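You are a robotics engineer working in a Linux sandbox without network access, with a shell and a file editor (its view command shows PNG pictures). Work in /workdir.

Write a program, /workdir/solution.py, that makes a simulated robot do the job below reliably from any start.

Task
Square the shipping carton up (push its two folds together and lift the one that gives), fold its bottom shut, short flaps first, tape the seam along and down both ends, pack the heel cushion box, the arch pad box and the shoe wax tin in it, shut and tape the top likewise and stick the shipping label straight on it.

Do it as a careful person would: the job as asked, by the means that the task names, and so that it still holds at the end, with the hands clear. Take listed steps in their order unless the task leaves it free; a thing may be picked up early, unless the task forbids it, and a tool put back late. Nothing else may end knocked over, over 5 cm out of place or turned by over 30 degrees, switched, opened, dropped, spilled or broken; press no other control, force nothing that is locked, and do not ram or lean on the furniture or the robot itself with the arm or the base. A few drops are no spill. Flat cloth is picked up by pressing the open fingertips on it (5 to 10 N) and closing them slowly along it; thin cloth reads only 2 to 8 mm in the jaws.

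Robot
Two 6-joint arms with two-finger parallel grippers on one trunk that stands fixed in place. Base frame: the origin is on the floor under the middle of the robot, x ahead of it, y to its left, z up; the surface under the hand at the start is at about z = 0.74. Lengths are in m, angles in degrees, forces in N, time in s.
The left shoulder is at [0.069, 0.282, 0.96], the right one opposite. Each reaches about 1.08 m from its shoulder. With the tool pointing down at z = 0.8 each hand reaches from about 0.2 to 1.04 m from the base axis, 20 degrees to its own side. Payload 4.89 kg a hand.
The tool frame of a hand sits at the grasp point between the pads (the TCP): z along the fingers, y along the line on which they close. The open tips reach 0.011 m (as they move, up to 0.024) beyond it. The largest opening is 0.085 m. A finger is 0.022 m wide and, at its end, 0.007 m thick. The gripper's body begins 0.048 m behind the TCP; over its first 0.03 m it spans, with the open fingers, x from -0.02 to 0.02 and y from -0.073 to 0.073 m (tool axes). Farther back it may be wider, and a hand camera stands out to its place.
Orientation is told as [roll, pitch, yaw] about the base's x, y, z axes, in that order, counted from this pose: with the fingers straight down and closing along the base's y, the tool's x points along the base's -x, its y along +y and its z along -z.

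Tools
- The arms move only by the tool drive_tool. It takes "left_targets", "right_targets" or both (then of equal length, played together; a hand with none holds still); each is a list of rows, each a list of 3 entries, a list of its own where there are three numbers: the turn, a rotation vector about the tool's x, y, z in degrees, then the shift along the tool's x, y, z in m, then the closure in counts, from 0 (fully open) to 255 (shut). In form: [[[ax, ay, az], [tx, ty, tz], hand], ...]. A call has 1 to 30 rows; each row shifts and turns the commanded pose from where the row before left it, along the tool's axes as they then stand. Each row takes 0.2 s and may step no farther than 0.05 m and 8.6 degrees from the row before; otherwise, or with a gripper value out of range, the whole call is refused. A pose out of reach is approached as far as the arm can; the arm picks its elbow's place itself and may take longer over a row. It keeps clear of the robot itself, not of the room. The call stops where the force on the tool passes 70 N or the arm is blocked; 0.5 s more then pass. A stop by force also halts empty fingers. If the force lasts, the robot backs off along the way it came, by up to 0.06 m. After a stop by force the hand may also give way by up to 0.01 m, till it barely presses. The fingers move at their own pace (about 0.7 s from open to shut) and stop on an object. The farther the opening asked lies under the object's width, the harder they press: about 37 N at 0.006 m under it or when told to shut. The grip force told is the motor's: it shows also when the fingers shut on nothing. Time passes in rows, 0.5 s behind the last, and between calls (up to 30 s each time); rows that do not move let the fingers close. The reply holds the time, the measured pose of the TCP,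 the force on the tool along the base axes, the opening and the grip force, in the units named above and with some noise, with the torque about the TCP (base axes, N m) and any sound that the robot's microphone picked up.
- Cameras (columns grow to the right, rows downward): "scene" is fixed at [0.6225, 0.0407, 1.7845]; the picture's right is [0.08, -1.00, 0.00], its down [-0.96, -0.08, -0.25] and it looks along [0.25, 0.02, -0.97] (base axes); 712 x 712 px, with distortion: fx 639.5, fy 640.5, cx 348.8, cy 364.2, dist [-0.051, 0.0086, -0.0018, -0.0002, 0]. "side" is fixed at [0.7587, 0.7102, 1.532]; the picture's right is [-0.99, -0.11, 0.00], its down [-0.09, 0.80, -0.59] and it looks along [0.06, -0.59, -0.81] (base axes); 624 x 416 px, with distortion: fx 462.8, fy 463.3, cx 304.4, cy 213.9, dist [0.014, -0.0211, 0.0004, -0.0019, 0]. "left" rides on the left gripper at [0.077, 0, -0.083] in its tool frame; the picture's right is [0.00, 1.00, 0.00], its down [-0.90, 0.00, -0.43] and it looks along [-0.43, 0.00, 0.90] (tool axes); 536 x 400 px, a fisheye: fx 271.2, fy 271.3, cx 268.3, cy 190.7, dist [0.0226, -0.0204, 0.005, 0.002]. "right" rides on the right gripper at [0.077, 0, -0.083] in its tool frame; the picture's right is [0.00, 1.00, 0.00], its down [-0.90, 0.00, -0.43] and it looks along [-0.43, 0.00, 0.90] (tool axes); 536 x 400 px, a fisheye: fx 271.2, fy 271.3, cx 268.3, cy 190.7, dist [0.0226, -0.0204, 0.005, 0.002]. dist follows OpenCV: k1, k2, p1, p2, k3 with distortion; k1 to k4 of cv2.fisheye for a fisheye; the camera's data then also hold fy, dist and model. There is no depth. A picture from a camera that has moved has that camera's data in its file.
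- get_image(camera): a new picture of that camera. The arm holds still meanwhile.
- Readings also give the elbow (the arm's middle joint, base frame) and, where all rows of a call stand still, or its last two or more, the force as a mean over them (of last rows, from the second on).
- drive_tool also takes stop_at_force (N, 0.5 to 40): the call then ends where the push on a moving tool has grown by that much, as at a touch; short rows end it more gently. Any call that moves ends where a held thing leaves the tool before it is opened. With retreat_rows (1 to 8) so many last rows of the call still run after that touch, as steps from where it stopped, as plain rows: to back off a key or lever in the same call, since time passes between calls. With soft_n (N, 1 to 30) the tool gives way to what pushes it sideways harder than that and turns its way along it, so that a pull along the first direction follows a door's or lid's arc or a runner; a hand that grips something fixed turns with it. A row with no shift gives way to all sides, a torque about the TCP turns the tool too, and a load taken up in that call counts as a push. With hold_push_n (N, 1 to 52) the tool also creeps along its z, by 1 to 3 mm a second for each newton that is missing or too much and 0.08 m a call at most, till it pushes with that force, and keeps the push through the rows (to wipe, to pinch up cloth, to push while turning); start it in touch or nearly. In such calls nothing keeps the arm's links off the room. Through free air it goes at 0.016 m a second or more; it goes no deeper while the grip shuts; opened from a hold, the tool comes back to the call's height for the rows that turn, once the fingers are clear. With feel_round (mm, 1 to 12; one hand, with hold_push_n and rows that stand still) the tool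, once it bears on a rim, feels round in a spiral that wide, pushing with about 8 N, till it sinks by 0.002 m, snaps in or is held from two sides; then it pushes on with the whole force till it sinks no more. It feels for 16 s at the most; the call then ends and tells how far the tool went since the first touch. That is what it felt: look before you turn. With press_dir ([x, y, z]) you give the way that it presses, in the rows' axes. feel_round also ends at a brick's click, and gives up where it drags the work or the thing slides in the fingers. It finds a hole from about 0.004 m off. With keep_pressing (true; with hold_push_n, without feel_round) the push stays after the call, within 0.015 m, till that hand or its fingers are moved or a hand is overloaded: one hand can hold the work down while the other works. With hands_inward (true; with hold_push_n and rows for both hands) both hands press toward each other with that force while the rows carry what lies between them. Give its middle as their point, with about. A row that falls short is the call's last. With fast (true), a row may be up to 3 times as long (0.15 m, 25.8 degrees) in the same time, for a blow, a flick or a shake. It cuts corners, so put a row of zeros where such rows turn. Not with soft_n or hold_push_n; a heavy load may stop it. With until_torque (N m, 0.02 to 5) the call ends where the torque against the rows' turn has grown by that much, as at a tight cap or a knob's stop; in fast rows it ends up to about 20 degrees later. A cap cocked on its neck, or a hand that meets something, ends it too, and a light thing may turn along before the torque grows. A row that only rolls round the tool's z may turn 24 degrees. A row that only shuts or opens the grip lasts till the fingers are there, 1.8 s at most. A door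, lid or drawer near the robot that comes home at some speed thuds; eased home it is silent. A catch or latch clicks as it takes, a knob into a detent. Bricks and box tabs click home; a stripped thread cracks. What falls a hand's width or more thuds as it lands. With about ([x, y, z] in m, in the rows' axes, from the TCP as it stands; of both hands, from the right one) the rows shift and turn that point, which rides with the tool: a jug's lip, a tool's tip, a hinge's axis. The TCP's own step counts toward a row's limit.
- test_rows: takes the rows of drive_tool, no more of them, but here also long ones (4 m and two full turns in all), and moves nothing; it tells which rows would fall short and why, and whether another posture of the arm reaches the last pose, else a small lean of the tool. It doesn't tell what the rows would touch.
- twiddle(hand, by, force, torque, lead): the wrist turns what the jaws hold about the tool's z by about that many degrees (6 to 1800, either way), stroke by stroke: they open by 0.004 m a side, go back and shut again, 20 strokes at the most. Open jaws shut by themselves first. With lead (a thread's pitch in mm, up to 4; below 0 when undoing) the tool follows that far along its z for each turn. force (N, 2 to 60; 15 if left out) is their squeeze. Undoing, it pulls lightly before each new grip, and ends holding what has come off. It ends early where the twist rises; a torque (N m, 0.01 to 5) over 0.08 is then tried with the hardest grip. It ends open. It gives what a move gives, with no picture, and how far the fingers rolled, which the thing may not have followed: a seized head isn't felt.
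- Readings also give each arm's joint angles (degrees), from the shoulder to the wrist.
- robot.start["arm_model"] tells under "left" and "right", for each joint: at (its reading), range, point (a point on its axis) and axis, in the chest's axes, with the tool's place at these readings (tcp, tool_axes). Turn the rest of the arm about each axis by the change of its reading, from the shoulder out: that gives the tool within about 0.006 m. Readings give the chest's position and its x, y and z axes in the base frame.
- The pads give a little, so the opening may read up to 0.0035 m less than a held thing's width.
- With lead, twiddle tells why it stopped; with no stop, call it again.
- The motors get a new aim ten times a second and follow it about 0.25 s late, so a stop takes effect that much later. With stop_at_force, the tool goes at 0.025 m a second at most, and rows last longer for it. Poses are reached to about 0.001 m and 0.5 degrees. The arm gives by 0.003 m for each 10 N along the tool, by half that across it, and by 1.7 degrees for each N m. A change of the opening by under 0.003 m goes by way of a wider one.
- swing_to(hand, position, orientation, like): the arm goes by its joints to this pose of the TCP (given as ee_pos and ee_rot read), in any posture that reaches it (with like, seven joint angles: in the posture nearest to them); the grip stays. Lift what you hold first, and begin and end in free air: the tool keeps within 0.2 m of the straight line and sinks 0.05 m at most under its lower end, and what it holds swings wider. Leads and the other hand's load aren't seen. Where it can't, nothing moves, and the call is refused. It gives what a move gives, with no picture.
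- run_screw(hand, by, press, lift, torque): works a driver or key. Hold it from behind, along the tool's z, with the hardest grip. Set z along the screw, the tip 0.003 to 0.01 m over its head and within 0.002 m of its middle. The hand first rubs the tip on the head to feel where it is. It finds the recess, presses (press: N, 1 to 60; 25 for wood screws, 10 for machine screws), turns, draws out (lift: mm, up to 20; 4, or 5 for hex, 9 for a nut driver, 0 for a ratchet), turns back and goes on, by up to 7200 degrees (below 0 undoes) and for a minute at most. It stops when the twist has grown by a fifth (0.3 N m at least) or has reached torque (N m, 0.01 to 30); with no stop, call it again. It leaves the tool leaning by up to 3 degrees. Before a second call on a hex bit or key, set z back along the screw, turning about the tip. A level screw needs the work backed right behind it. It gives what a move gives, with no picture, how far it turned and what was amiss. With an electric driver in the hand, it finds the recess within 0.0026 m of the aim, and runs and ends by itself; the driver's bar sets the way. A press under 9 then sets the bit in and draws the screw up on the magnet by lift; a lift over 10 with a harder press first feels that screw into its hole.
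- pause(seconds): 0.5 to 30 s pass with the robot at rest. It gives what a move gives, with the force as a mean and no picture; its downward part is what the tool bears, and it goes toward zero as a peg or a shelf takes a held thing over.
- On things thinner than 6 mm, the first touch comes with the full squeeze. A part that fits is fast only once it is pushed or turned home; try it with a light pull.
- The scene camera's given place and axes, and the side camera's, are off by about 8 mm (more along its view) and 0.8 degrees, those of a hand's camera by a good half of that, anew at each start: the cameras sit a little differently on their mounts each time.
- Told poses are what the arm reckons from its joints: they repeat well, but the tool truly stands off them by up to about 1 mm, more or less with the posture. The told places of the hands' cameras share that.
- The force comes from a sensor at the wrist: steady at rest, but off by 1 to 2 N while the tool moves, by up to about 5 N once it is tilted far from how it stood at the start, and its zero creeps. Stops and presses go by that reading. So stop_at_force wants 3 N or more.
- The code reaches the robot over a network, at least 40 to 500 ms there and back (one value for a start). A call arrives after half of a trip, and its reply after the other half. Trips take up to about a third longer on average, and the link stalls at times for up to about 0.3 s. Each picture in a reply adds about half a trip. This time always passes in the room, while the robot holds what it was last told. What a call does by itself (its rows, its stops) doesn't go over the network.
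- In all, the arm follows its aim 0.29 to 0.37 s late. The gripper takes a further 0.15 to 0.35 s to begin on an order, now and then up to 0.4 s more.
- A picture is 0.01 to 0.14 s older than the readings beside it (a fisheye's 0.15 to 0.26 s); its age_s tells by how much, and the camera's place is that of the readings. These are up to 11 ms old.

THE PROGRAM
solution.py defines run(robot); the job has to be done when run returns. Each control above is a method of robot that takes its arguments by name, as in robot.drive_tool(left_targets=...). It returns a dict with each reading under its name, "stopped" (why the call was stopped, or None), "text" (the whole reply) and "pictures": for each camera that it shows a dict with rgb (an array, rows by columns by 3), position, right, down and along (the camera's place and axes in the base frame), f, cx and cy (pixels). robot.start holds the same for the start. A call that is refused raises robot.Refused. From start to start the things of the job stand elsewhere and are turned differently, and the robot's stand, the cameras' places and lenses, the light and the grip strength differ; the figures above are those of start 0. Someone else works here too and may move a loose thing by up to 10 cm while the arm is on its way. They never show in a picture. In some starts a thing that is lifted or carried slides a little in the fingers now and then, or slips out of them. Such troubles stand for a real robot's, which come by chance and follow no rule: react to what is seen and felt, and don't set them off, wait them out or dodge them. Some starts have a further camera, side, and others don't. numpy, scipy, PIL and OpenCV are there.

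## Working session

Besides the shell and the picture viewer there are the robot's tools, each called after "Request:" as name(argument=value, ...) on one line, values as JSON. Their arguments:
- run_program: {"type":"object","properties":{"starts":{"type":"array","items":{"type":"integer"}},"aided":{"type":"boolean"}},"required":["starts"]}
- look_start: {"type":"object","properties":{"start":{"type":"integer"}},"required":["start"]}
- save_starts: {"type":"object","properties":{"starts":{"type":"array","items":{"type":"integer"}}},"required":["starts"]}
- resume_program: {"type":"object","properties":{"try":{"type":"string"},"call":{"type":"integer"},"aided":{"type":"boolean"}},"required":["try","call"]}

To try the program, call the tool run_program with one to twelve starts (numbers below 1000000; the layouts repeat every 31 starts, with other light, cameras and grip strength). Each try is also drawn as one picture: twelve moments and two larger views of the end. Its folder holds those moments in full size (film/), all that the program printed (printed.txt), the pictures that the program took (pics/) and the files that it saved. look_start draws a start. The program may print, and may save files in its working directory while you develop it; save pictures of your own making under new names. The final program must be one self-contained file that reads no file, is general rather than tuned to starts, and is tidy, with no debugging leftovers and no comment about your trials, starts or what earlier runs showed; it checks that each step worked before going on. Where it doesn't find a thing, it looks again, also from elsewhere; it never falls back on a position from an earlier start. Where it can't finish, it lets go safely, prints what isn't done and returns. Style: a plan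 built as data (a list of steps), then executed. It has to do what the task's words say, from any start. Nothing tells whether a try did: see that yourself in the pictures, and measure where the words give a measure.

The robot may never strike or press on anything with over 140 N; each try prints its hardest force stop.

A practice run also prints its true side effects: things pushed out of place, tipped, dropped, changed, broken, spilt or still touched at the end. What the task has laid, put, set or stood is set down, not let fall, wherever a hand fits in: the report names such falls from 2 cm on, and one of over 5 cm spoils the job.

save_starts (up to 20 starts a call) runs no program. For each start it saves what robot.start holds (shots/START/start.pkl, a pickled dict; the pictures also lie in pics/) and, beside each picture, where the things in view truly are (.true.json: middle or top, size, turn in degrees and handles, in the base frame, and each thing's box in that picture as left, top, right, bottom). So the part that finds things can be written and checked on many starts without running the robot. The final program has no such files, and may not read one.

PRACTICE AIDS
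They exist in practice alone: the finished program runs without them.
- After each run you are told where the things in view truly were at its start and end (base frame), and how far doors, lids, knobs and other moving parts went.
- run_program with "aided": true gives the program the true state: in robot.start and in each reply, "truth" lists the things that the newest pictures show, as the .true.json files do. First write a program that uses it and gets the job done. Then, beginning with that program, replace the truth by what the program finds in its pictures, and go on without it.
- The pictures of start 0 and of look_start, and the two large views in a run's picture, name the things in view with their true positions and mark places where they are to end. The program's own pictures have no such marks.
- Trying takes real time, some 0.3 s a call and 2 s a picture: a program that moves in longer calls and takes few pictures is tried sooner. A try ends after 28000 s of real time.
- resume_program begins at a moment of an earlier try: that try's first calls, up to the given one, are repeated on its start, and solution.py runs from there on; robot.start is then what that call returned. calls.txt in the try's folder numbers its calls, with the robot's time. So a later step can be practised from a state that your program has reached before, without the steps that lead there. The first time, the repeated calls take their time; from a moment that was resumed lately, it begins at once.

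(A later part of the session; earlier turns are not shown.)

```bash
cd /workdir && cat dev/job.py
```

```text
# -------------------------------------------------------------- hand poses

WORK_X, WORK_YAW = 0.735, 50
ACROSS = yawed(-90) @ DOWN
GUN_GRASP = Pose(vec(-0.173, 0.035, 0), frame(vec(sind(10), 0, -cosd(10)), X), 0.0)
GUN_BALLS = np.vstack([balls_along((0, 0, -0.016), (0, 0, 0.016), 0.011),
                       balls_along((-0.16, 0.035, 0), (-0.28, 0.035, 0), 0.016),
                       *(balls_along((-0.025, 0.02, k), (-0.06, 0.04, k), 0.016) for k in (-0.012, 0.012)),
                       np.c_[block(ROLL, (0.08, 0.08, 0.034), form=ROUND)[:, ::2].reshape(-1, 3), np.full(30, 0.014)]])

# The right wall's angle as the carton opens, the right hand's lean and the push of both hands in N.
OPENING_ARC = ((18, -5, 25), (25, -5, 20), (35, -5, 16), (50, -10, 11), (65, -15, 7))
BESIDE_FOLDS, LEAST_OPENING, AJAR, PAST_SQUARE = (0, -5, -7), 11, 17, 131

# Spots along a fold, from its middle, and the most that the room at each of them counts for.
FOLD_SPOTS = ((0, 0.018), (0.012, 0.007), (-0.012, 0.007), (0.024, 0.006), (-0.024, 0.006))

# The roller's way: along the seam and over the top face in mm, and the gun's steepness.
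TAPE_UP_WALL = ((-117, -31, 100), (-117, -20, 100))
TAPE_ONTO_TOP = ((-117, -5, 100), (-124, 2, 99), (-124, 9, 97), (-117, 14, 93), (-107, 15, 88), (-105, 7, 85), (-80, 6, 83))
TAPE_FIRST_HALF = ((-50, 6, 80), (-20, 6, 75))
TAPE_SECOND_HALF = ((30, 5, 55), (80, 4.5, 34), (95, 5, 8), (110, 4.5, 2))
TAPE_ROUND_EDGE = ((117, 11, 0), (127, 7, 0), (130, -2, 0), (122, -7, 0), (122, -14, 0))
TAPE_OFF_EDGE = ((126, -10, 0), (131, -10, 0), (131, -12, 0), (122, -14, 0))
TAPE_START, TAPE_END, TAPE_BASE = (-122, -44, 100), (122, -42, 0), 0.0012

# The label's pinched end as it is laid: angle and distance from its far edge, and the hand's pitch.
LABEL_ARC = ((55, 0.135, 30), (51, 0.12, 30), (45, 0.119, 28), (32, 0.12, 28), (20, 0.121, 28), (12, 0.121, 28),
             (7, 0.119, 28))
LABEL_PINCH, LABEL_EDGE = 0.016, vec(-LABEL_LENGTH / 2, 0.038, TAPE_BASE)
LABEL_PEEL = (0, 0.01), (0.001, 0.02), (0.005, 0.04), (0.012, 0.06), (0.02, 0.09), (0.02, 0.13)


def touch_pose(point, normal, R, o=0.0):
    """The fingertips just touch the plane through a point, from the side that its normal faces."""
    return Pose.tip(point + normal * (0.011 * abs(R[:, 0] @ normal) + (0.007 + o / 2) * abs(R[:, 1] @ normal)), R, o)


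def leaning(lean, camera):
    """Axes of a hand that points down, its wrist leaning toward a level vector by its length in degrees."""
    angle = np.linalg.norm(lean)
    return frame(-Z * cosd(angle) - lean * (sind(angle) / max(angle, 1e-9)), camera)


def flap_pose(hinge, out, angle, radius, R, o=0.0, away=0.0):
    """The fingertips on the outside of a flap that is folded inward by an angle."""
    along, normal = Z * cosd(angle) - out * sind(angle), out * cosd(angle) + Z * sind(angle)
    return touch_pose(hinge + along * radius + normal * (BOARD + away), normal, R, o)


def wall_pose(hand, splay, pitch, flip, raised, away):
    """Both fingertips against an end wall, as seen from the middle of the carton."""
    out = Y * SIDE[hand]
    R = frame(vec(cosd(pitch), 0, -sind(pitch)) * cosd(splay) - out * sind(splay), out * flip)
    return Pose.tip(out * (HALF_LENGTH + away) + R[:, 0] * flip * 0.011 + raised, R, 0.05)


def fold_poses(angle, lean, push, pitch=0):
    """The hands at the two folds of the lying carton, as seen from the middle of its lowest wall."""
    R = rot(X, lean) @ rot(Y, -pitch) @ ACROSS
    fold = vec(0, -LENGTH / 2 - WIDTH * cosd(angle), BOARD + WIDTH * sind(angle))
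    overlap = 0.006 * (angle > 0) + 0.026 * sind(pitch)
    return {'left': Pose.tip(vec(0, LENGTH / 2 + 0.013 - push * SIDE_GIVE, 0.0015), ACROSS, 0.052),
            'right': Pose.tip(fold - R[:, 0] * (0.013 - push * SIDE_GIVE) + R[:, 2] * overlap, R, 0.052)}


def bending_pose(angle, lean, pitch, away=0.0):
    """The right fingertips against the right wall of the lying carton."""
    along, out = vec(0, -cosd(angle), sind(angle)), vec(0, -sind(angle), -cosd(angle))
    R = rot(X, lean * ramp(angle, 90, 125)) @ rot(Y, -pitch * ramp(angle, 25, 60)) @ ACROSS
    tip = along * WIDTH - Y * 0.014 - Z * 0.02 if angle < 90 else along * 0.16 + out * 0.003 - R[:, 0] * 0.011
    return Pose.tip(vec(0, -LENGTH / 2 - away, 0.003) + tip, R)


def squaring_balls():
    """The room that squaring takes: the right wall with the hand beside it, and the left wall as it leans out."""
    hand = bending_pose(AJAR, 0, 0, 0.008)
    walls = [balls_along(vec(x, y, 0), vec(x, y - WIDTH * cosd(angle), WIDTH * sind(angle)), 0.002)
             for y, angle in ((-LENGTH / 2, AJAR), (LENGTH / 2 - BOARD, PAST_SQUARE)) for x in np.arange(-0.14, 0.145, 0.01)]
    return np.vstack(walls + [moved_balls(hand_balls(0), hand.p, hand.R)])


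def roller_pose(along, up, steepness):
    """The hand that holds the gun's roller at a place given in mm, as seen from the middle of the seam."""
    nose = -vec(cosd(steepness), 0, sind(steepness))
    return GUN_GRASP.placed(vec(along / 1000, 0, up / 1000 + TAPE_BASE), np.column_stack([nose, np.cross(Y, nose), Y]))


def pinch_pose(point, ahead, pitch, o=0.0):
    """One finger under a sheet and one over it."""
    return Pose.tip(point, frame(ahead * cosd(pitch) - Z * sind(pitch), np.cross(ahead, Z))).opened(o)


def laying_pose(angle, distance, pitch):
    """The hand that lays the label, as seen from the middle of the seam."""
    return pinch_pose(LABEL_EDGE + vec(cosd(angle), 0, sind(angle)) * distance, -X, pitch)


def at(origin, Q, station):
    return {hand: pose.placed(origin, Q) for hand, pose in station.items()}


# --------------------------------------------------------------------- job

class Job:
    """The steps of the job. Each one looks, acts, and checks what it did."""

    def __init__(self, robot):
        self.rig = Rig(robot)
        self.bench = Bench(self.rig)
        self.carton = self.bench.carton
        self.held = dict.fromkeys(HANDS)
        self.homes = {}

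    def survey(self):
        self.bench.survey()

    def room_at(self, balls, place):
        moved = moved_balls(balls, vec(place[0], place[1], TABLE), yawed(place[2]))
        return self.rig.room_gap(moved, ('bench', 'carton'))

    # ---- squaring up

    def spot_at_fold(self, hand, place):
        """The room that a hand finds beside a fold of the flat carton, and how far from the fold's middle."""
        pose = fold_poses(*BESIDE_FOLDS)[hand]
        balls = moved_balls(hand_balls(pose.o), pose.p + Y * WIDTH / 2, pose.R)
        balls = balls[balls[:, 2] < 0.12]
        return max((min(self.room_at(balls + (along, 0, 0, 0), place), most), along) for along, most in FOLD_SPOTS)

    def sliding_way(self):
        """Places through which the flat carton slides to where the hands have room at its folds; none if they have."""
        start = self.carton.place[:3]
        corners = block(Z * 0.004, (2 * (LONG_HINGE + FLAP), LENGTH + WIDTH + BOARD, 0))[0]
        rim = np.vstack([balls_along(a, b, 0.002) for a, b in zip(corners, np.roll(corners, 1, 0))])

        def room(place):
            gap = self.room_at(rim, place)
            return gap if gap < 0 else min(gap, *(self.spot_at_fold(hand, place)[0] for hand in HANDS))

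        def merit(place):
            return room(place) - 0.05 * abs(place[0] - 0.75) - 0.0002 * abs(place[2]) - 0.02 * abs(place[1] - 0.04)

        if 0.735 < start[0] < 0.81 and abs(start[2]) < 10 and room(start) > 0.008:
            return []
        goal = vec(*max(product(np.arange(0.75, 0.812, 0.015), start[1] + np.arange(-0.1, 0.1, 0.004), (-7, 0, 7)), key=merit))
        nudges = np.array(list(product((0, -0.004, 0.004, -0.008, 0.008), (0, -0.004, 0.004, -0.008, 0.008), [0])))
        way = [start]
        for left in range(max(4, int(abs(goal[2] - start[2]) / 3)) + 2, 1, -1):
            ahead = way[-1] + (goal - way[-1]) / left
            way.append(ahead + max(nudges, key=lambda n: min(self.room_at(rim, ahead + n), 0.008) - 0.1 * np.abs(n).sum()))
        return way[1:] + [goal]

    def make_room(self):
        """Slides the flat carton, under the fingertips, to where both folds can be reached."""
        rig, carton, way = self.rig, self.carton, self.sliding_way()

        def press(place, height, spots):
            return at(vec(place[0], place[1], TABLE + height), yawed(place[2]),
                      {h: Pose.tip(vec(-spots[1], spots[0] * SIDE[h], 0), ACROSS, 0.052) for h in HANDS})

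        if not way or carton.shear > LEAST_OPENING:
            return
        spots = rig.choose([(0.15, 0), (0.15, 0.05), (0.15, 0.09), (0.12, 0.09), (0.1, 0.1)],
                           lambda spots: [press(place, 0.1, spots) for place in (carton.place, way[-1])])
        self.bench.approach(carton, press(carton.place, 0.1, spots))
        way = self.sliding_way() or way[-1:]
        rig.move(press(carton.place, 0.025, spots))
        rig.move(*(press(place, 0.004, spots) for place in (carton.place, carton.place, *way)), step=0.01, turn=3)
        rig.move(press(way[-1], 0.02, spots), press(way[-1], 0.1, spots))
        carton.place[:3] = way[-1]
        self.bench.find(carton)
        require(not self.sliding_way() or carton.is_near(way[-1], 0.008, 3), 'the carton did not slide along')

    def open_up(self):
        """Pushes the two folds together and lifts the one that gives."""
        rig, carton = self.rig, self.carton
        along = {hand: self.spot_at_fold(hand, carton.place)[1] for hand in HANDS}

        def folds(angle, lean, push, pitch=0, shift=0.0, up=0.0):
            poses = fold_poses(angle, lean, push, pitch)
            return at(carton.front(), carton.axes(), {h: poses[h] + vec(along[h], -shift, up) for h in HANDS})

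        def room_to_square(shift):
            balls = moved_balls(squaring_balls() - (0, shift, 0, 0), carton.front(), carton.axes())
            return min(rig.room_gap(balls, ['carton', 'bench', 'order board']), 0.01)

        def arc(shift, pitch):
            return [folds(*way, pitch * ramp(way[0], 18, 50), shift * ramp(way[0], 25, 50)) for way in OPENING_ARC]

        def gives(push):
            rig.move(folds(10, -5, push), step=0.005, dwell=3)
            rig.move(*arc(shift, pitch)[:3], step=0.012)
            return (rig.force('left') - rig.force('right')) @ carton.axes()[:, 1] / 2 < 26

        if carton.shear > LEAST_OPENING:
            return
        self.bench.approach(carton, folds(*BESIDE_FOLDS, up=0.11))
        shifts = max(np.linspace(0, 0.02, 5), key=room_to_square), 0.025
        shift, pitch = rig.choose(product(shifts, (0, 10, 20, 30)), lambda option: arc(*option)[2:],
                                  ['carton', 'bench', 'order board', *self.bench.goods], 0.01)
        require(rig.move(folds(*BESIDE_FOLDS), stop_at_force=8), 'something is in the way')
        lifted = folds(0, -5, 11)
        lifted['right'] += carton.axes() @ vec(0, 0.001, 0.03)
        carton.opened = True
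        rig.move(folds(0, -5, 10), lifted, step=0.007)
        if not any(gives(push) for push in (32, 45)):
            rig.move(lifted, folds(0, -5, 10), folds(*BESIDE_FOLDS), step=0.012)
            raise Failure('neither fold gives')
        rig.move(*arc(shift, pitch)[3:], step=0.012)
        rig.pause(3)
        rig.move(folds(50, -10, 0, pitch, shift), folds(35, -5, -5, pitch, shift), folds(22, 0, -8, pitch, shift, 0.03), step=0.02)
        carton.place[:2] -= shift * carton.axes()[:2, 1]
        carton.place = carton.sheared(AJAR)
        self.bench.find(carton)
        require(carton.shear > LEAST_OPENING, 'the carton did not open')

    def set_square(self):
        """Holds the carton by a flap and bends its walls past square, so that they spring back to it."""
        rig, carton = self.rig, self.carton
        R = rot(Y, -55) @ DOWN

        def pin(back, up):
            return at(carton.front(), carton.axes(), {'left': touch_pose(vec(-0.124 - back, -0.026, BOARD + up), Z, R)})

        def bend(angle, slant, away=0.0, up=0.0):
            return at(carton.front() + Z * up, carton.axes(), {'right': bending_pose(angle, *slant, away)})

        start = carton.shear
        slant = rig.choose(product((0, 15, 30), (15, 25, 35)),
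                           lambda slant: [{**pin(0, 0.02), **bend(a, slant)} for a in (60, 90, 110, PAST_SQUARE)], ['carton'])
        away = rig.choose((0.008, 0.003), lambda away: [bend(start, slant, away)], ['carton'], 0.014)
        self.bench.approach(carton, {**pin(0.06, 0.04), **bend(start, slant, away, 0.07)}, margin=0.02)
        way = {**pin(0.025, 0.01), **bend(start, slant, away, 0.03)}, {**pin(0, 0.005), **bend(start, slant, away)}
        require(rig.move(*way, step=0.03, stop_at_force=12), 'something is in the way')
        rig.move(pin(0, -0.0045), step=0.005, dwell=1)
        rig.move(*(bend(angle, slant) for angle in np.linspace(start, PAST_SQUARE, 10)), step=0.035)
        rig.pause(8)
        rig.move(*(bend(angle, slant) for angle in (120, 105, 90, 75)), bend(65, slant, 0.02), step=0.035)
        rig.move({**pin(0, 0.012), **bend(65, slant, 0.03, 0.03)}, pin(0.06, 0.04))
        carton.place = carton.sheared(80)
        self.bench.find(carton)
        require(carton.shear > 72, 'the carton does not stay square')

    # ---- turning the carton

    def work_place(self):
        """The place on the bench with the most room round the standing carton."""
        probe = np.array([[0, 0, 0.04, 0], [0.05, 0, 0.04, 0]])
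        y = max(np.arange(-0.08, 0.16, 0.005),
                key=lambda y: min(self.room_at(probe, (WORK_X, y, 0)), 0.225) - 0.1 * abs(y - 0.04))
        return vec(WORK_X, y)

    def carry(self, tipped, yaw):
        """Takes the carton between both hands and sets it down at the work place, tipped and turned."""
        rig, carton = self.rig, self.carton
        tip, goal = tipped - carton.tipped, np.r_[self.work_place(), yaw]

        def way():
            corners = all_corners(carton.shape(90, *carton.place[4:])) - Z * carton.height(90, carton.tipped)
            frames = []
            for share, lift in [(0, 0)] + [(f, 0.014) for f in np.linspace(0, 1, 13)] + [(1, -0.0015)]:
                x, y, turn = carton.place[:3] + (goal - carton.place[:3]) * share
                Q = yawed(turn) @ rot(Y, tip * share)
                frames.append((vec(x, y, TABLE + lift - (corners @ Q[2]).min()), Q))
            return frames

        def hold(frame, away, grips):
            return at(*frame, {h: wall_pose(h, *grip, away) for h, grip in grips.items()})

        def stations(grips):
            return [hold(frames[0], 0.03, grips), hold(frames[-1], 0.025, grips)] + [hold(f, 0, grips) for f in frames[::2]]

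        if not tip and carton.is_near(goal, 0.035, 9):
            return
        frames, grips, raised = way(), {}, rot(Y, -tip) @ Z * 0.012 * (tipped == TOP_UP)
        pitches = (45, 55, 35, 65, 25) if tip else (60, 75, 45, 90)
        options = [(splay, pitch, flip, raised) for splay, pitch, flip in product((45, 35, 55, 28, 65, 20), pitches, (1, -1))
< truncated lines 281-458 >
...ning(X * 20, X), o).placed(*carton.top())}

        def steady(height, along, lean):
            return {'left': touch_pose(vec(along, -0.07, height), Z, leaning(-Y * lean, -Y)).placed(origin, Q)}

        def roller(way_point):
            return {'right': self.held['right'].carrying(roller_pose(*(way_point + offset)).placed(origin, Q))}

        def roll(way, step):
            rig.move(*(roller(way_point) for way_point in way), step=step, turn=6, dwell=2)

        def lay(way, step):
            roll(way, step)
            require(not rig.heard('snap'), 'the tape has torn')

        def lean_on_end(force):
            """Corrects the way toward this push on the far wall; tells whether the push is nearly there."""
            excess = (rig.force('right') - idle_force) @ Q[:, 0] - force
            offset[0] += np.clip(excess * 0.4, -2.5, 2.5)
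            return excess > -2.5

        self.keep_in_place()
        self.take_gun()
        self.bench.approach(carton, hold(0.11, OPEN))
        origin, Q = carton.top()
        rig.move(hold(0.06, OPEN), hold(0.004, 0.065), hold(-0.009, 0.065), step=0.014)
        carton.flaps[:] = FLAPS_SHUT
        self.bench.map_room()

        rig.travel(roller(TAPE_START - X * 25))
        self.check_hold('right')
        roll([TAPE_START - X * 12], 0.012)
        idle_force, idle_torque, reach, push = rig.force('right'), rig.torque('right'), -4.0, 0.0
        rig.sounds, shut, walls = '', rig.opening('right'), []
        while push < 6 - 1.5 * rig.heard('rip') and rig.opening('right') < shut + 0.001 - 0.0006 * rig.heard('rip'):
            reach += np.clip((5.7 - push) * 1.2, 1, 4)
            require(reach < 24, 'the roller does not meet the carton')
            roll([TAPE_START + X * reach], 0.006)
            push = (rig.torque('right') - idle_torque) @ Q[:, 1] / 0.164
            walls += [reach - push * 1.2] * bool(push > 3)
        offset[0] = min(walls, default=reach - push * 1.2)
        lay(TAPE_UP_WALL, 0.008)
        require(rig.heard('rip'), 'the tape did not take hold')
        lay(TAPE_ONTO_TOP, 0.008)
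        offset[1] = np.clip(((rig.force('right') - idle_force)[2] - 10) * 0.35, -4, 4)
        lay(TAPE_FIRST_HALF, 0.012)

        rest = [roller(way_point) for way_point in TAPE_FIRST_HALF[-1:] + TAPE_SECOND_HALF + (TAPE_END,)]
        spot = rig.choose(product((0, -0.03, 0.03), (15, 25, 35)),
                          lambda spot: [{**steady(0, *spot), **station} for station in rest], ['carton'])
        rig.move({'left': rig.aim['left'].back(0.04).opened(OPEN) + Q[:, 0] * 0.02})
        rig.travel(steady(0.03, *spot), margin=0.015)
        free_force = rig.force('left')
        rig.move(steady(-0.005, *spot), step=0.012, dwell=2)
        rig.bear_down('left', 20, free_force)

        lay(TAPE_SECOND_HALF, 0.012)
        offset[:2] = offset[0] + offset[1], 0
        lay(TAPE_ROUND_EDGE, 0.005)
        for _ in range(6):
            if (rig.force('right') - idle_force)[2] > 5:
                lay(TAPE_OFF_EDGE, 0.005)
            elif lean_on_end(5.5):
                break
            else:
                lay(TAPE_ROUND_EDGE[-1:], 0.005)
        roll([TAPE_END], 0.008)
        for steepness in (40, 48, 52, 55, 58, 61, 65, 70):
            lean_on_end(5.5 if steepness < 50 else 7)
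            roll([TAPE_END + Z * steepness], 0.008)
            if rig.heard('snap'):
                break
        rig.move(roller(TAPE_END + vec(30, 0, steepness)), steady(0.05, *spot), step=0.015)

    def check_tape(self):
        """Looks for flaps that stay shut, and for the strip along the seam and on both end walls."""
        bench, carton, views = self.bench, self.carton, []
        azimuths = {'left': (140, 120, 160), 'right': (300, 285, 270)}
        spots = [(vec(along, 0, 0), Z) for along in np.linspace(-0.1, 0.1, 7)]
        spots += [(vec(end * HALF_LENGTH, 0, -depth), X * end) for end in (-1, 1) for depth in (0.012, 0.025)]

        def is_taped(spot, normal):
            origin, Q = carton.top()
            points = origin + (spot + np.outer((-0.055, -0.008, 0.008, 0.055), Y)) @ Q.T
            contrasts = [view.tape_contrast(points, Q @ normal) for view in views]
            return max((c for c in contrasts if c is not None), default=1) > 0.12

        for turn in range(3):
            self.rig.travel(bench.viewpoints(carton.top()[0], HANDS, turn, azimuths, 0.26, 0.2))
            views = bench.shoot('scene', *HANDS) + views
            if not bench.locate(carton, views[:3]):
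                views = bench.find(carton)
            bench.map_room()
            require(carton.flaps[1] > 80, 'the flaps do not stay shut')
            spots = [spot for spot in spots if not is_taped(*spot)]
            if not spots:
                carton.bottom_shut = True
                return
        raise Failure('the tape does not cover the seam')

    # ---- packing

    def pack(self, name, along, across, inset, camera, lean):
        """Sets an article on the carton's floor, at a place given from its middle; it goes in clear of the wall."""
        rig, bench, carton, article = self.rig, self.bench, self.carton, self.bench.goods[name]
        width, grasp = article.extent(article.place[4])[1], Pose(Z * 0.028, leaning(-Y * lean, Y * camera), 0.0)
        corners = all_corners(article.shape_in_hand())

        def stowed(inset=0.0, up=0.0):
            return (grasp + vec(along, across + inset, 2 * BOARD + up)).placed(carton.foot(), carton.top()[1])

        if article not in bench.things:
            return
        self.keep_in_place()
        grasps = sorted((grasp.placed(Z * article.place[3], yawed(turn)) for turn in article.grip_turns()),
                        key=lambda option: np.linalg.norm(turn_between(article.axes() @ option.R, stowed().R)))
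        self.take('left', article, grasps, width, np.c_[corners, np.full(len(corners), 0.002)])
        bench.approach(carton, {'left': stowed(inset, 0.215)})
        self.check_hold('left')
        way = stowed(inset, 0.21), stowed(inset, 0.05), stowed(inset, 0.05), stowed(0, 0.048)
        if not rig.move(*({'left': self.held['left'].carrying(pose)} for pose in way), step=0.025, dwell=1, stop_at_force=20):
            self.feel_hold('left')
            require(rig.aim['left'].p[2] < stowed(up=0.075).p[2], 'something is in the way')
            rig.move({'left': rig.aim['left'] + Z * 0.008})
        self.set_down('left', stowed().opened(width + 0.012))
        rig.move({'left': rig.aim['left'] + Z * 0.05}, {'left': stowed(inset / 2, 0.22).opened(width + 0.012)}, step=0.035)
        if not bench.is_packed(article):
            bench.lose(article, article.place)
            raise Failure('the %s is not in the carton' % name)

    # ---- labelling

    def label_poses(self):
        """The left hand looks on while the right one holds the label over the carton."""
        watch = self.bench.viewpoints(self.carton.top()[0], ['left'], 0, {'left': (60, 80, 40)}, 0.24, 0.17)
        return {**watch, 'right': laying_pose(60, 0.16, 30).placed(*self.carton.top())}

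    def peel_label(self):
        """Pinches the label's free end and peels it off the feeder."""
        rig, bench, feeder = self.rig, self.bench, self.bench.feeder

        def peel(ahead, up, o=0.0, pitch=20):
            point = vec(LABEL_PINCH - LABEL_LENGTH / 2 + ahead, 0, FEEDER_HEIGHT + 0.0005 + up)
            return {'right': pinch_pose(point, X, pitch, o).placed(feeder.foot(), feeder.axes())}

        if feeder not in bench.settled:
            self.keep_in_place()
            bench.approach(feeder, peel(-0.045, 0.002, 0.03, 27), margin=0.015)
            rig.move(peel(0, 0.002, 0.03), step=0.015)
            rig.move(peel(0, 0.006), dwell=4, may_stop=True)
            rig.move(*(peel(*way) for way in LABEL_PEEL), step=0.012)
            rig.load['right'] = balls_along((0, 0, 0.07), (0, 0, 0.1), 0.05)
            bench.settled.append(feeder)
        rig.travel(self.label_poses())
        if refine(feeder, feeder.place, bench.shoot('scene'), bench.others(feeder)).share > 0.7:
            rig.load['right'] = None
            bench.settled.remove(feeder)
            raise Failure('the label is still on the feeder')

    def lay_label(self):
        """Lays the label along one top flap, from its far edge on, and presses it down."""
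        rig, carton = self.rig, self.carton

        def press(along, height, lean):
            return {'left': touch_pose(LABEL_EDGE + vec(along, 0, height), Z, leaning(lean, -X), 0.05).placed(*carton.top())}

        def dabs(*spots):
            return [press(along, height, lean) for along in spots for height in (0.01, -0.004, -0.004, 0.01)]

        if rig.load['right'] is None:
            return
        self.bench.approach(carton, self.label_poses())
        rig.load['right'] = None
        rig.move(*({'right': laying_pose(*way).placed(*carton.top())} for way in LABEL_ARC), step=0.009)
        lean = rig.choose([vec(along, across, 0) for across in (-8, 0, 8, 16) for along in (-8, 0)],
                          lambda lean: [{**press(along, 0.03, lean), 'right': rig.aim['right']} for along in (0.023, 0.06)],
                          ['carton'], 0.012)
        rig.travel(press(0.023, 0.03, lean), margin=0.015)
        rig.move(*dabs(0.023, 0.06)[:-1], step=0.012)
        loose = rig.aim['right'].opened(0.008) + Z * 0.001
        rig.move({'right': loose}, dwell=3, may_stop=True)
        rig.move({'right': loose.back(0.04)}, {'right': loose.back(0.08) + Z * 0.03}, step=0.008)
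        rig.move(press(0.06, 0.01, lean), *dabs(0.095, 0.122), press(0.122, 0.06, lean), step=0.012)

    def check_label(self):
        bench, carton = self.bench, self.carton
        views = bench.find(carton)
        origin, Q = carton.top()
        label = Label('label', *(origin + Q[:, 1] * LABEL_EDGE[1])[:2], carton.place[2] + 90, origin[2] - TABLE + 0.001)
        require(bench.locate(label, views), 'the label is not on the carton')
        require(abs(wrap(label.place[2] - carton.place[2], 90)) < 5, 'the label is not straight')

    # ---- ending, and mending what went wrong

    def withdraw(self):
        self.rig.travel(PARKED)

    def free_hands(self):
        """Takes the hands off whatever they touch, notes what they have lost and puts back what they hold."""
        rig, bench, retreats = self.rig, self.bench, {}
        rig.pause()
        for hand, held in self.held.items():
            if held and not self.is_holding(hand):
                pose, place = self.homes[held.thing]
                bench.lose(held.thing, np.r_[place[:2] + (rig.aim[hand].p - pose.p)[:2], place[2:]])
                self.held[hand] = rig.load[hand] = None
            if rig.room_gap(rig.body(hand), ['back']) < 0.02:
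                aim = rig.aim[hand] if rig.load[hand] is not None else rig.aim[hand].opened(max(rig.aim[hand].o, 0.01))
                retreats[hand] = max(aim.back(0.04) + Z * 0.02, aim + Z * 0.05, key=lambda pose: min(slack(joints(hand, pose)), 0))
        if retreats:
            rig.move(retreats, step=0.015, may_stop=True)
        for hand in HANDS:
            if self.held[hand]:
                self.put_back(hand)

    def recover(self):
        """After a step has failed, frees the hands and looks anew, from other sides."""
        bench = self.bench
        self.free_hands()
        if bench.surveyed:
            for thing in dict.fromkeys(bench.missing + [self.carton]):
                if isinstance(thing, Article) and thing.dropped and bench.is_packed(thing):
                    bench.things.remove(thing)
                else:
                    bench.find(thing)
                bench.missing = [other for other in bench.missing if other is not thing]

    def let_go(self):
        """Sets down, right where it is, whatever could not be put back."""
        rig = self.rig
        for hand in HANDS:
            if rig.load[hand] is not None:
                rig.move({hand: rig.aim[hand] + Z * (TABLE - rig.aim[hand].p[2])}, stop_at_force=4)
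                rig.load[hand] = None
                rig.grip(**{hand: OPEN})
                rig.move({hand: rig.aim[hand] + Z * 0.1}, may_stop=True)


# A step that fails is tried again, after going back by so many steps.
Step = namedtuple('Step', 'title action arguments back tries', defaults=((), 0, 6))

PLAN = [
    Step('find the things on the bench', Job.survey),
    Step('make room at the folds of the carton', Job.make_room),
    Step('push the folds together and lift one', Job.open_up, back=1),
    Step('set the carton square', Job.set_square),
    Step('stand it bottom up', Job.carry, (BOTTOM_UP, 0)),
    Step('turn its bottom seam to the gun', Job.carry, (BOTTOM_UP, WORK_YAW)),
    Step('fold the short bottom flaps', Job.fold_short_flaps, (125,)),
    Step('fold the long bottom flaps', Job.fold_long_flaps),
    Step('tape the bottom', Job.tape),
    Step('put the gun back', Job.return_gun),
    Step('check the bottom tape', Job.check_tape, back=2, tries=4),
    Step('lay the carton on its side', Job.carry, (TURNED, 0)),
    Step('stand it top up', Job.carry, (TOP_UP, 0)),
    Step('turn its top seam to the gun', Job.carry, (TOP_UP, WORK_YAW)),
    Step('pack the heel cushion box', Job.pack, ('heel cushion box', 0.036, -0.033, 0.009, 1, 3)),
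    Step('pack the arch pad box', Job.pack, ('arch pad box', -0.036, -0.022, 0, 1, 4)),
    Step('pack the shoe wax tin', Job.pack, ('shoe wax tin', 0.036, 0.057, -0.012, -1, 12)),
    Step('fold the short top flaps', Job.fold_short_flaps, (120,)),
    Step('fold the long top flaps', Job.fold_long_flaps),
    Step('tape the top', Job.tape),
    Step('put the gun back', Job.return_gun),
    Step('check the top tape', Job.check_tape, back=2, tries=4),
    Step('peel the label off the feeder', Job.peel_label),
    Step('stick the label on', Job.lay_label),
    Step('check the label', Job.check_label, tries=2),
    Step('take the hands away', Job.withdraw),
]


def run(robot):
    job, troubles = Job(robot), (Failure, ValueError, robot.Refused)
    number, failures, setbacks = 0, Counter(), 0
    while number < len(PLAN):
        step = PLAN[number]
        try:
            job.bench.side = setbacks
            if setbacks:
                job.recover()
                setbacks = 0
            step.action(job, *step.arguments)
            number += 1
        except troubles as trouble:
            print('Trouble while trying to %s: %s.' % (step.title, trouble))
            failures[number] += 1
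            if failures[number] >= step.tries:
                break
            number, setbacks = number - step.back * (not setbacks), failures[number]
    else:
        print('The carton is packed, taped and labelled.')
        return
    for action in (job.free_hands, job.let_go, job.withdraw):
        with suppress(*troubles):
            action()
    print('Not done: %s.' % '; '.join(step.title for step in PLAN[number:]))
```

```bash
cd /workdir && sed -n 278,462p dev/job.py
```

```text
        frames, grips, raised = way(), {}, rot(Y, -tip) @ Z * 0.012 * (tipped == TOP_UP)
        pitches = (45, 55, 35, 65, 25) if tip else (60, 75, 45, 90)
        options = [(splay, pitch, flip, raised) for splay, pitch, flip in product((45, 35, 55, 28, 65, 20), pitches, (1, -1))
                   if flip > 0 or splay >= 45]
        for hand in HANDS:
            grips[hand] = rig.choose(options, lambda grip: stations({**grips, hand: grip}), ['carton'])
        self.bench.approach(carton, hold(frames[0], 0.03, grips))
        frames = way()
        rig.move(hold(frames[0], -0.005, grips), step=0.01, dwell=1)
        carton.elsewhere = [carton.place]
        carton.place = np.r_[goal, carton.shear if carton.bottom_shut else 90, FLAPS_OPEN if tip else carton.flaps, tipped]
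        rig.move(*(hold(frame, -0.005, grips) for frame in frames[1:-1]), dwell=1)
        rig.move(hold(frames[-1], -0.005, grips), hold(frames[-1], 0.025, grips), step=0.007)
        views = self.bench.find(carton)
        require(carton.tipped == tipped and carton.is_near(goal, 0.035, 9), 'the carton did not go along')
        if tipped == BOTTOM_UP and carton.flaps.max() < 20:
            self.bench.calibrate(views)

    def keep_in_place(self):
        """Brings the carton back if it has left the work place."""
        self.carry(self.carton.tipped, WORK_YAW)

    # ---- flaps

    def fold_short_flaps(self, angle):
        """Bends both short flaps past flat, so that they stay down."""
        rig, carton = self.rig, self.carton

        def flap(hand, pitch, angle, away=0.0):
            origin, Q = carton.top()
            out = Q[:, 0] * SIDE[hand]
            return flap_pose(origin + out * LENGTH / 2 + Z * (SHORT_HINGE - HALF_HEIGHT), out, angle, 0.06,
                             rot(Y, -pitch) @ leaning(out * 15, out), away=away)

        def flaps(angle, away=0.0):
            return {hand: flap(hand, pitch, angle, away) for hand, pitch in pitches.items()}

        self.keep_in_place()
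        pitches = {h: rig.choose((15, 22, 30), lambda pitch: [{h: flap(h, pitch, a, 0.025)} for a in (0, 40, 80)], ['carton'])
                   for h in HANDS}
        self.bench.approach(carton, flaps(0, 0.025))
        rig.move(flaps(0), *(flaps(a) for a in np.linspace(15, 95, 7)))
        rig.move(flaps((95 + angle) / 2), flaps(angle), stop_at_force=15)
        rig.pause(4)
        rig.move(*(flaps(a) for a in np.linspace(100, 40, 5)), flaps(30, 0.03))
        carton.flaps[:] = SHORT_FOLDED
        self.bench.find(carton)
        require(carton.flaps[0] > 45, 'the short flaps do not stay down')

    def fold_long_flaps(self):
        """Holds the short flaps down and folds the long ones over them."""
        rig, carton = self.rig, self.carton

        def press(height):
            R = leaning(Y * (1 + 12 * ramp(height, 0.03, 0.11)), -Y)
            return {'left': touch_pose(vec(0, -0.04 + 0.02 * ramp(height, 0.03, 0.11), height), Z, R, OPEN).placed(*carton.top())}

        def flap(hand, angle, away=0.0, lean=None):
            out, radius = -Y * SIDE[hand], {'left': 0.08, 'right': 0.084}[hand]
            R = leaning(leans[hand] if lean is None else lean, out)
            pose = flap_pose(out * WIDTH / 2 - Z * 0.001, out, angle, radius - (radius - 0.055) * angle / 90, R, 0.05, away)
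            return {hand: pose.placed(*carton.top())}

        if carton.flaps[1] > 35:
            return
        self.keep_in_place()
        leans = {'right': Y * 22, 'left': rig.choose([vec(along, -15, 0) for along in (0, 10, 20, 30)],
                                                     lambda lean: [flap('left', a, 0.02, lean) for a in (0, 45, 90)], ['carton'])}
        self.bench.approach(carton, {**press(0.11), **flap('right', 0, 0.025)})
        rig.move(press(0.03), press(0), step=0.025)
        rig.move(press(-0.028), dwell=1, stop_at_force=20)
        rig.move(*(flap('right', a) for a in (0, 8, 16, 25, 35, 45, 60, 75, 90)), flap('right', 90, -0.004))
        rig.move(press(0.125))
        rig.travel(flap('left', 0, 0.02))
        rig.move(*(flap('left', a) for a in np.linspace(0, 92, 9)))
        rig.pause(4)
        rig.move(*({**flap('left', a, away), **flap('right', a, away)} for a, away in ((70, 0), (50, 0), (35, 0.03))))
        carton.flaps[:] = LONG_FOLDED
        self.bench.find(carton)
        require(carton.flaps[1] > 35, 'the long flaps do not stay down')

    # ---- taking and setting down

    def take(self, hand, thing, grasps, width, balls):
        """Picks a thing up by one of its grasps; where reach is short, the hand leans and the thing tilts into it."""
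        rig, bench = self.rig, self.bench
        openings = (max(width + 0.02, min(width + 0.033, 0.07)), width + 0.015, width + 0.01, width + 0.007)

        def reach(opening, roll, grasp):
            pose = grasp.placed(thing.foot(), thing.axes())
            return Pose(pose.p, pose.R @ rot(X, roll), opening)

        opening, roll, grasp = rig.choose(product(openings, (0, -5, 5, -10, 10), grasps),
                                          lambda option: [{hand: reach(*option).back(d)} for d in (0, 0.08)],
                                          [thing.name, 'order board', 'bench'], 0.004)
        bench.approach(thing, {hand: reach(opening, roll, grasp).back(0.08) - thing.sidestep()})
        pose = reach(opening, roll, grasp)
        rig.move({hand: pose.back(0.04) - thing.sidestep()}, step=0.02)
        if rig.move({hand: pose - thing.sidestep()}, {hand: pose}, stop_at_force=15):
            rig.grip(**{hand: 0.0})
        if abs(rig.opening(hand) - width) > 0.007:
            rig.grip(**{hand: opening})
            bench.missing.append(thing)
            raise Failure('the %s is not in the fingers' % thing.name)
        self.held[hand] = Held(thing, grasp, balls)
        self.homes.setdefault(thing, (pose, thing.place))
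        rig.load[hand] = self.held[hand].load()
        bench.things.remove(thing)
        bench.map_room()
        rig.move({hand: rig.aim[hand] + Z * 0.015}, {hand: rig.aim[hand] + vec(-0.01, 0, 0.07)}, step=0.025)
        self.check_hold(hand)

    def is_holding(self, hand):
        return self.rig.opening(hand) > 0.006

    def feel_hold(self, hand):
        require(self.is_holding(hand), 'the %s has slipped out of the fingers' % self.held[hand].name)

    def see_hold(self, hand):
        """Sees how the thing sits in the hand."""
        held, views = self.held[hand], self.bench.shoot(hand)
        self.feel_hold(hand)
        held.pose = self.rig.measured(hand)
        fit = refine(held, held.place, views)
        if fit.share < 0.7:
            fit = best_fit(fit, [refine(held, place, views) for place in held.other_shapes()], 0.1)
        if fit.share > 0.5:
            held.place = fit.place
        self.rig.load[hand] = held.load()

    def check_hold(self, hand):
        self.see_hold(hand)
        held = self.held[hand]
        require(np.abs(held.place[:3]).max() < 0.013 and abs(held.place[3]) < held.thing.most_turn,
                'the %s has slid in the fingers' % held.name)

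    def set_down(self, hand, pose):
        """Lowers the held thing from over its place until it stands, and opens the fingers as the pose says."""
        rig, held = self.rig, self.held[hand]
        shut = held.carrying(pose).opened(0.0)
        self.feel_hold(hand)
        for force in (3.5, 6):
            touched = not rig.move({hand: shut - Z * 0.025}, step=0.004, stop_at_force=force)
            self.feel_hold(hand)
            require(touched, 'the %s finds nothing to stand on' % held.name)
            if rig.aim[hand].p[2] < shut.p[2] + 0.005:
                break
        self.held[hand] = rig.load[hand] = None
        del self.homes[held.thing]
        rig.grip(**{hand: pose.o})

    def put_back(self, hand):
        """Sets the held thing down where it was first taken from."""
        rig, held = self.rig, self.held[hand]
        pose, place = self.homes[held.thing]
        rig.travel({OTHER[hand]: PARKED[OTHER[hand]], hand: held.carrying(pose.opened(0.0) + vec(-0.01, 0, 0.11))})
        self.see_hold(hand)
        rig.move(*({hand: held.carrying(pose.opened(0.0) + Z * up)} for up in (0.1, 0.02)), step=0.025, stop_at_force=12)
        self.set_down(hand, pose)
        held.thing.place = place
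        self.bench.things.append(held.thing)
        self.bench.map_room()
        rig.move(*({hand: rig.aim[hand].back(distance) - held.thing.sidestep()} for distance in (0, 0.08)))

    # ---- taping

    def take_gun(self):
        self.take('right', self.bench.gun, [GUN_GRASP + Z * GUN_HEIGHT], 0.022, GUN_BALLS + (0, 0, GUN_HEIGHT, 0))

    def return_gun(self):
        if self.bench.gun in self.homes:
            if not self.held['right']:
                self.take_gun()
            self.put_back('right')

    def tape(self):
        """Holds the long flaps shut and runs a strip up one end, along the seam and down the other end."""
        rig, carton, offset = self.rig, self.carton, np.zeros(3)

        def hold(height, o):
            return {'left': touch_pose(vec(0.06, 0, height), Z, leaning(X * 20, X), o).placed(*carton.top())}

        def steady(height, along, lean):
            return {'left': touch_pose(vec(along, -0.07, height), Z, leaning(-Y * lean, -Y)).placed(origin, Q)}
```

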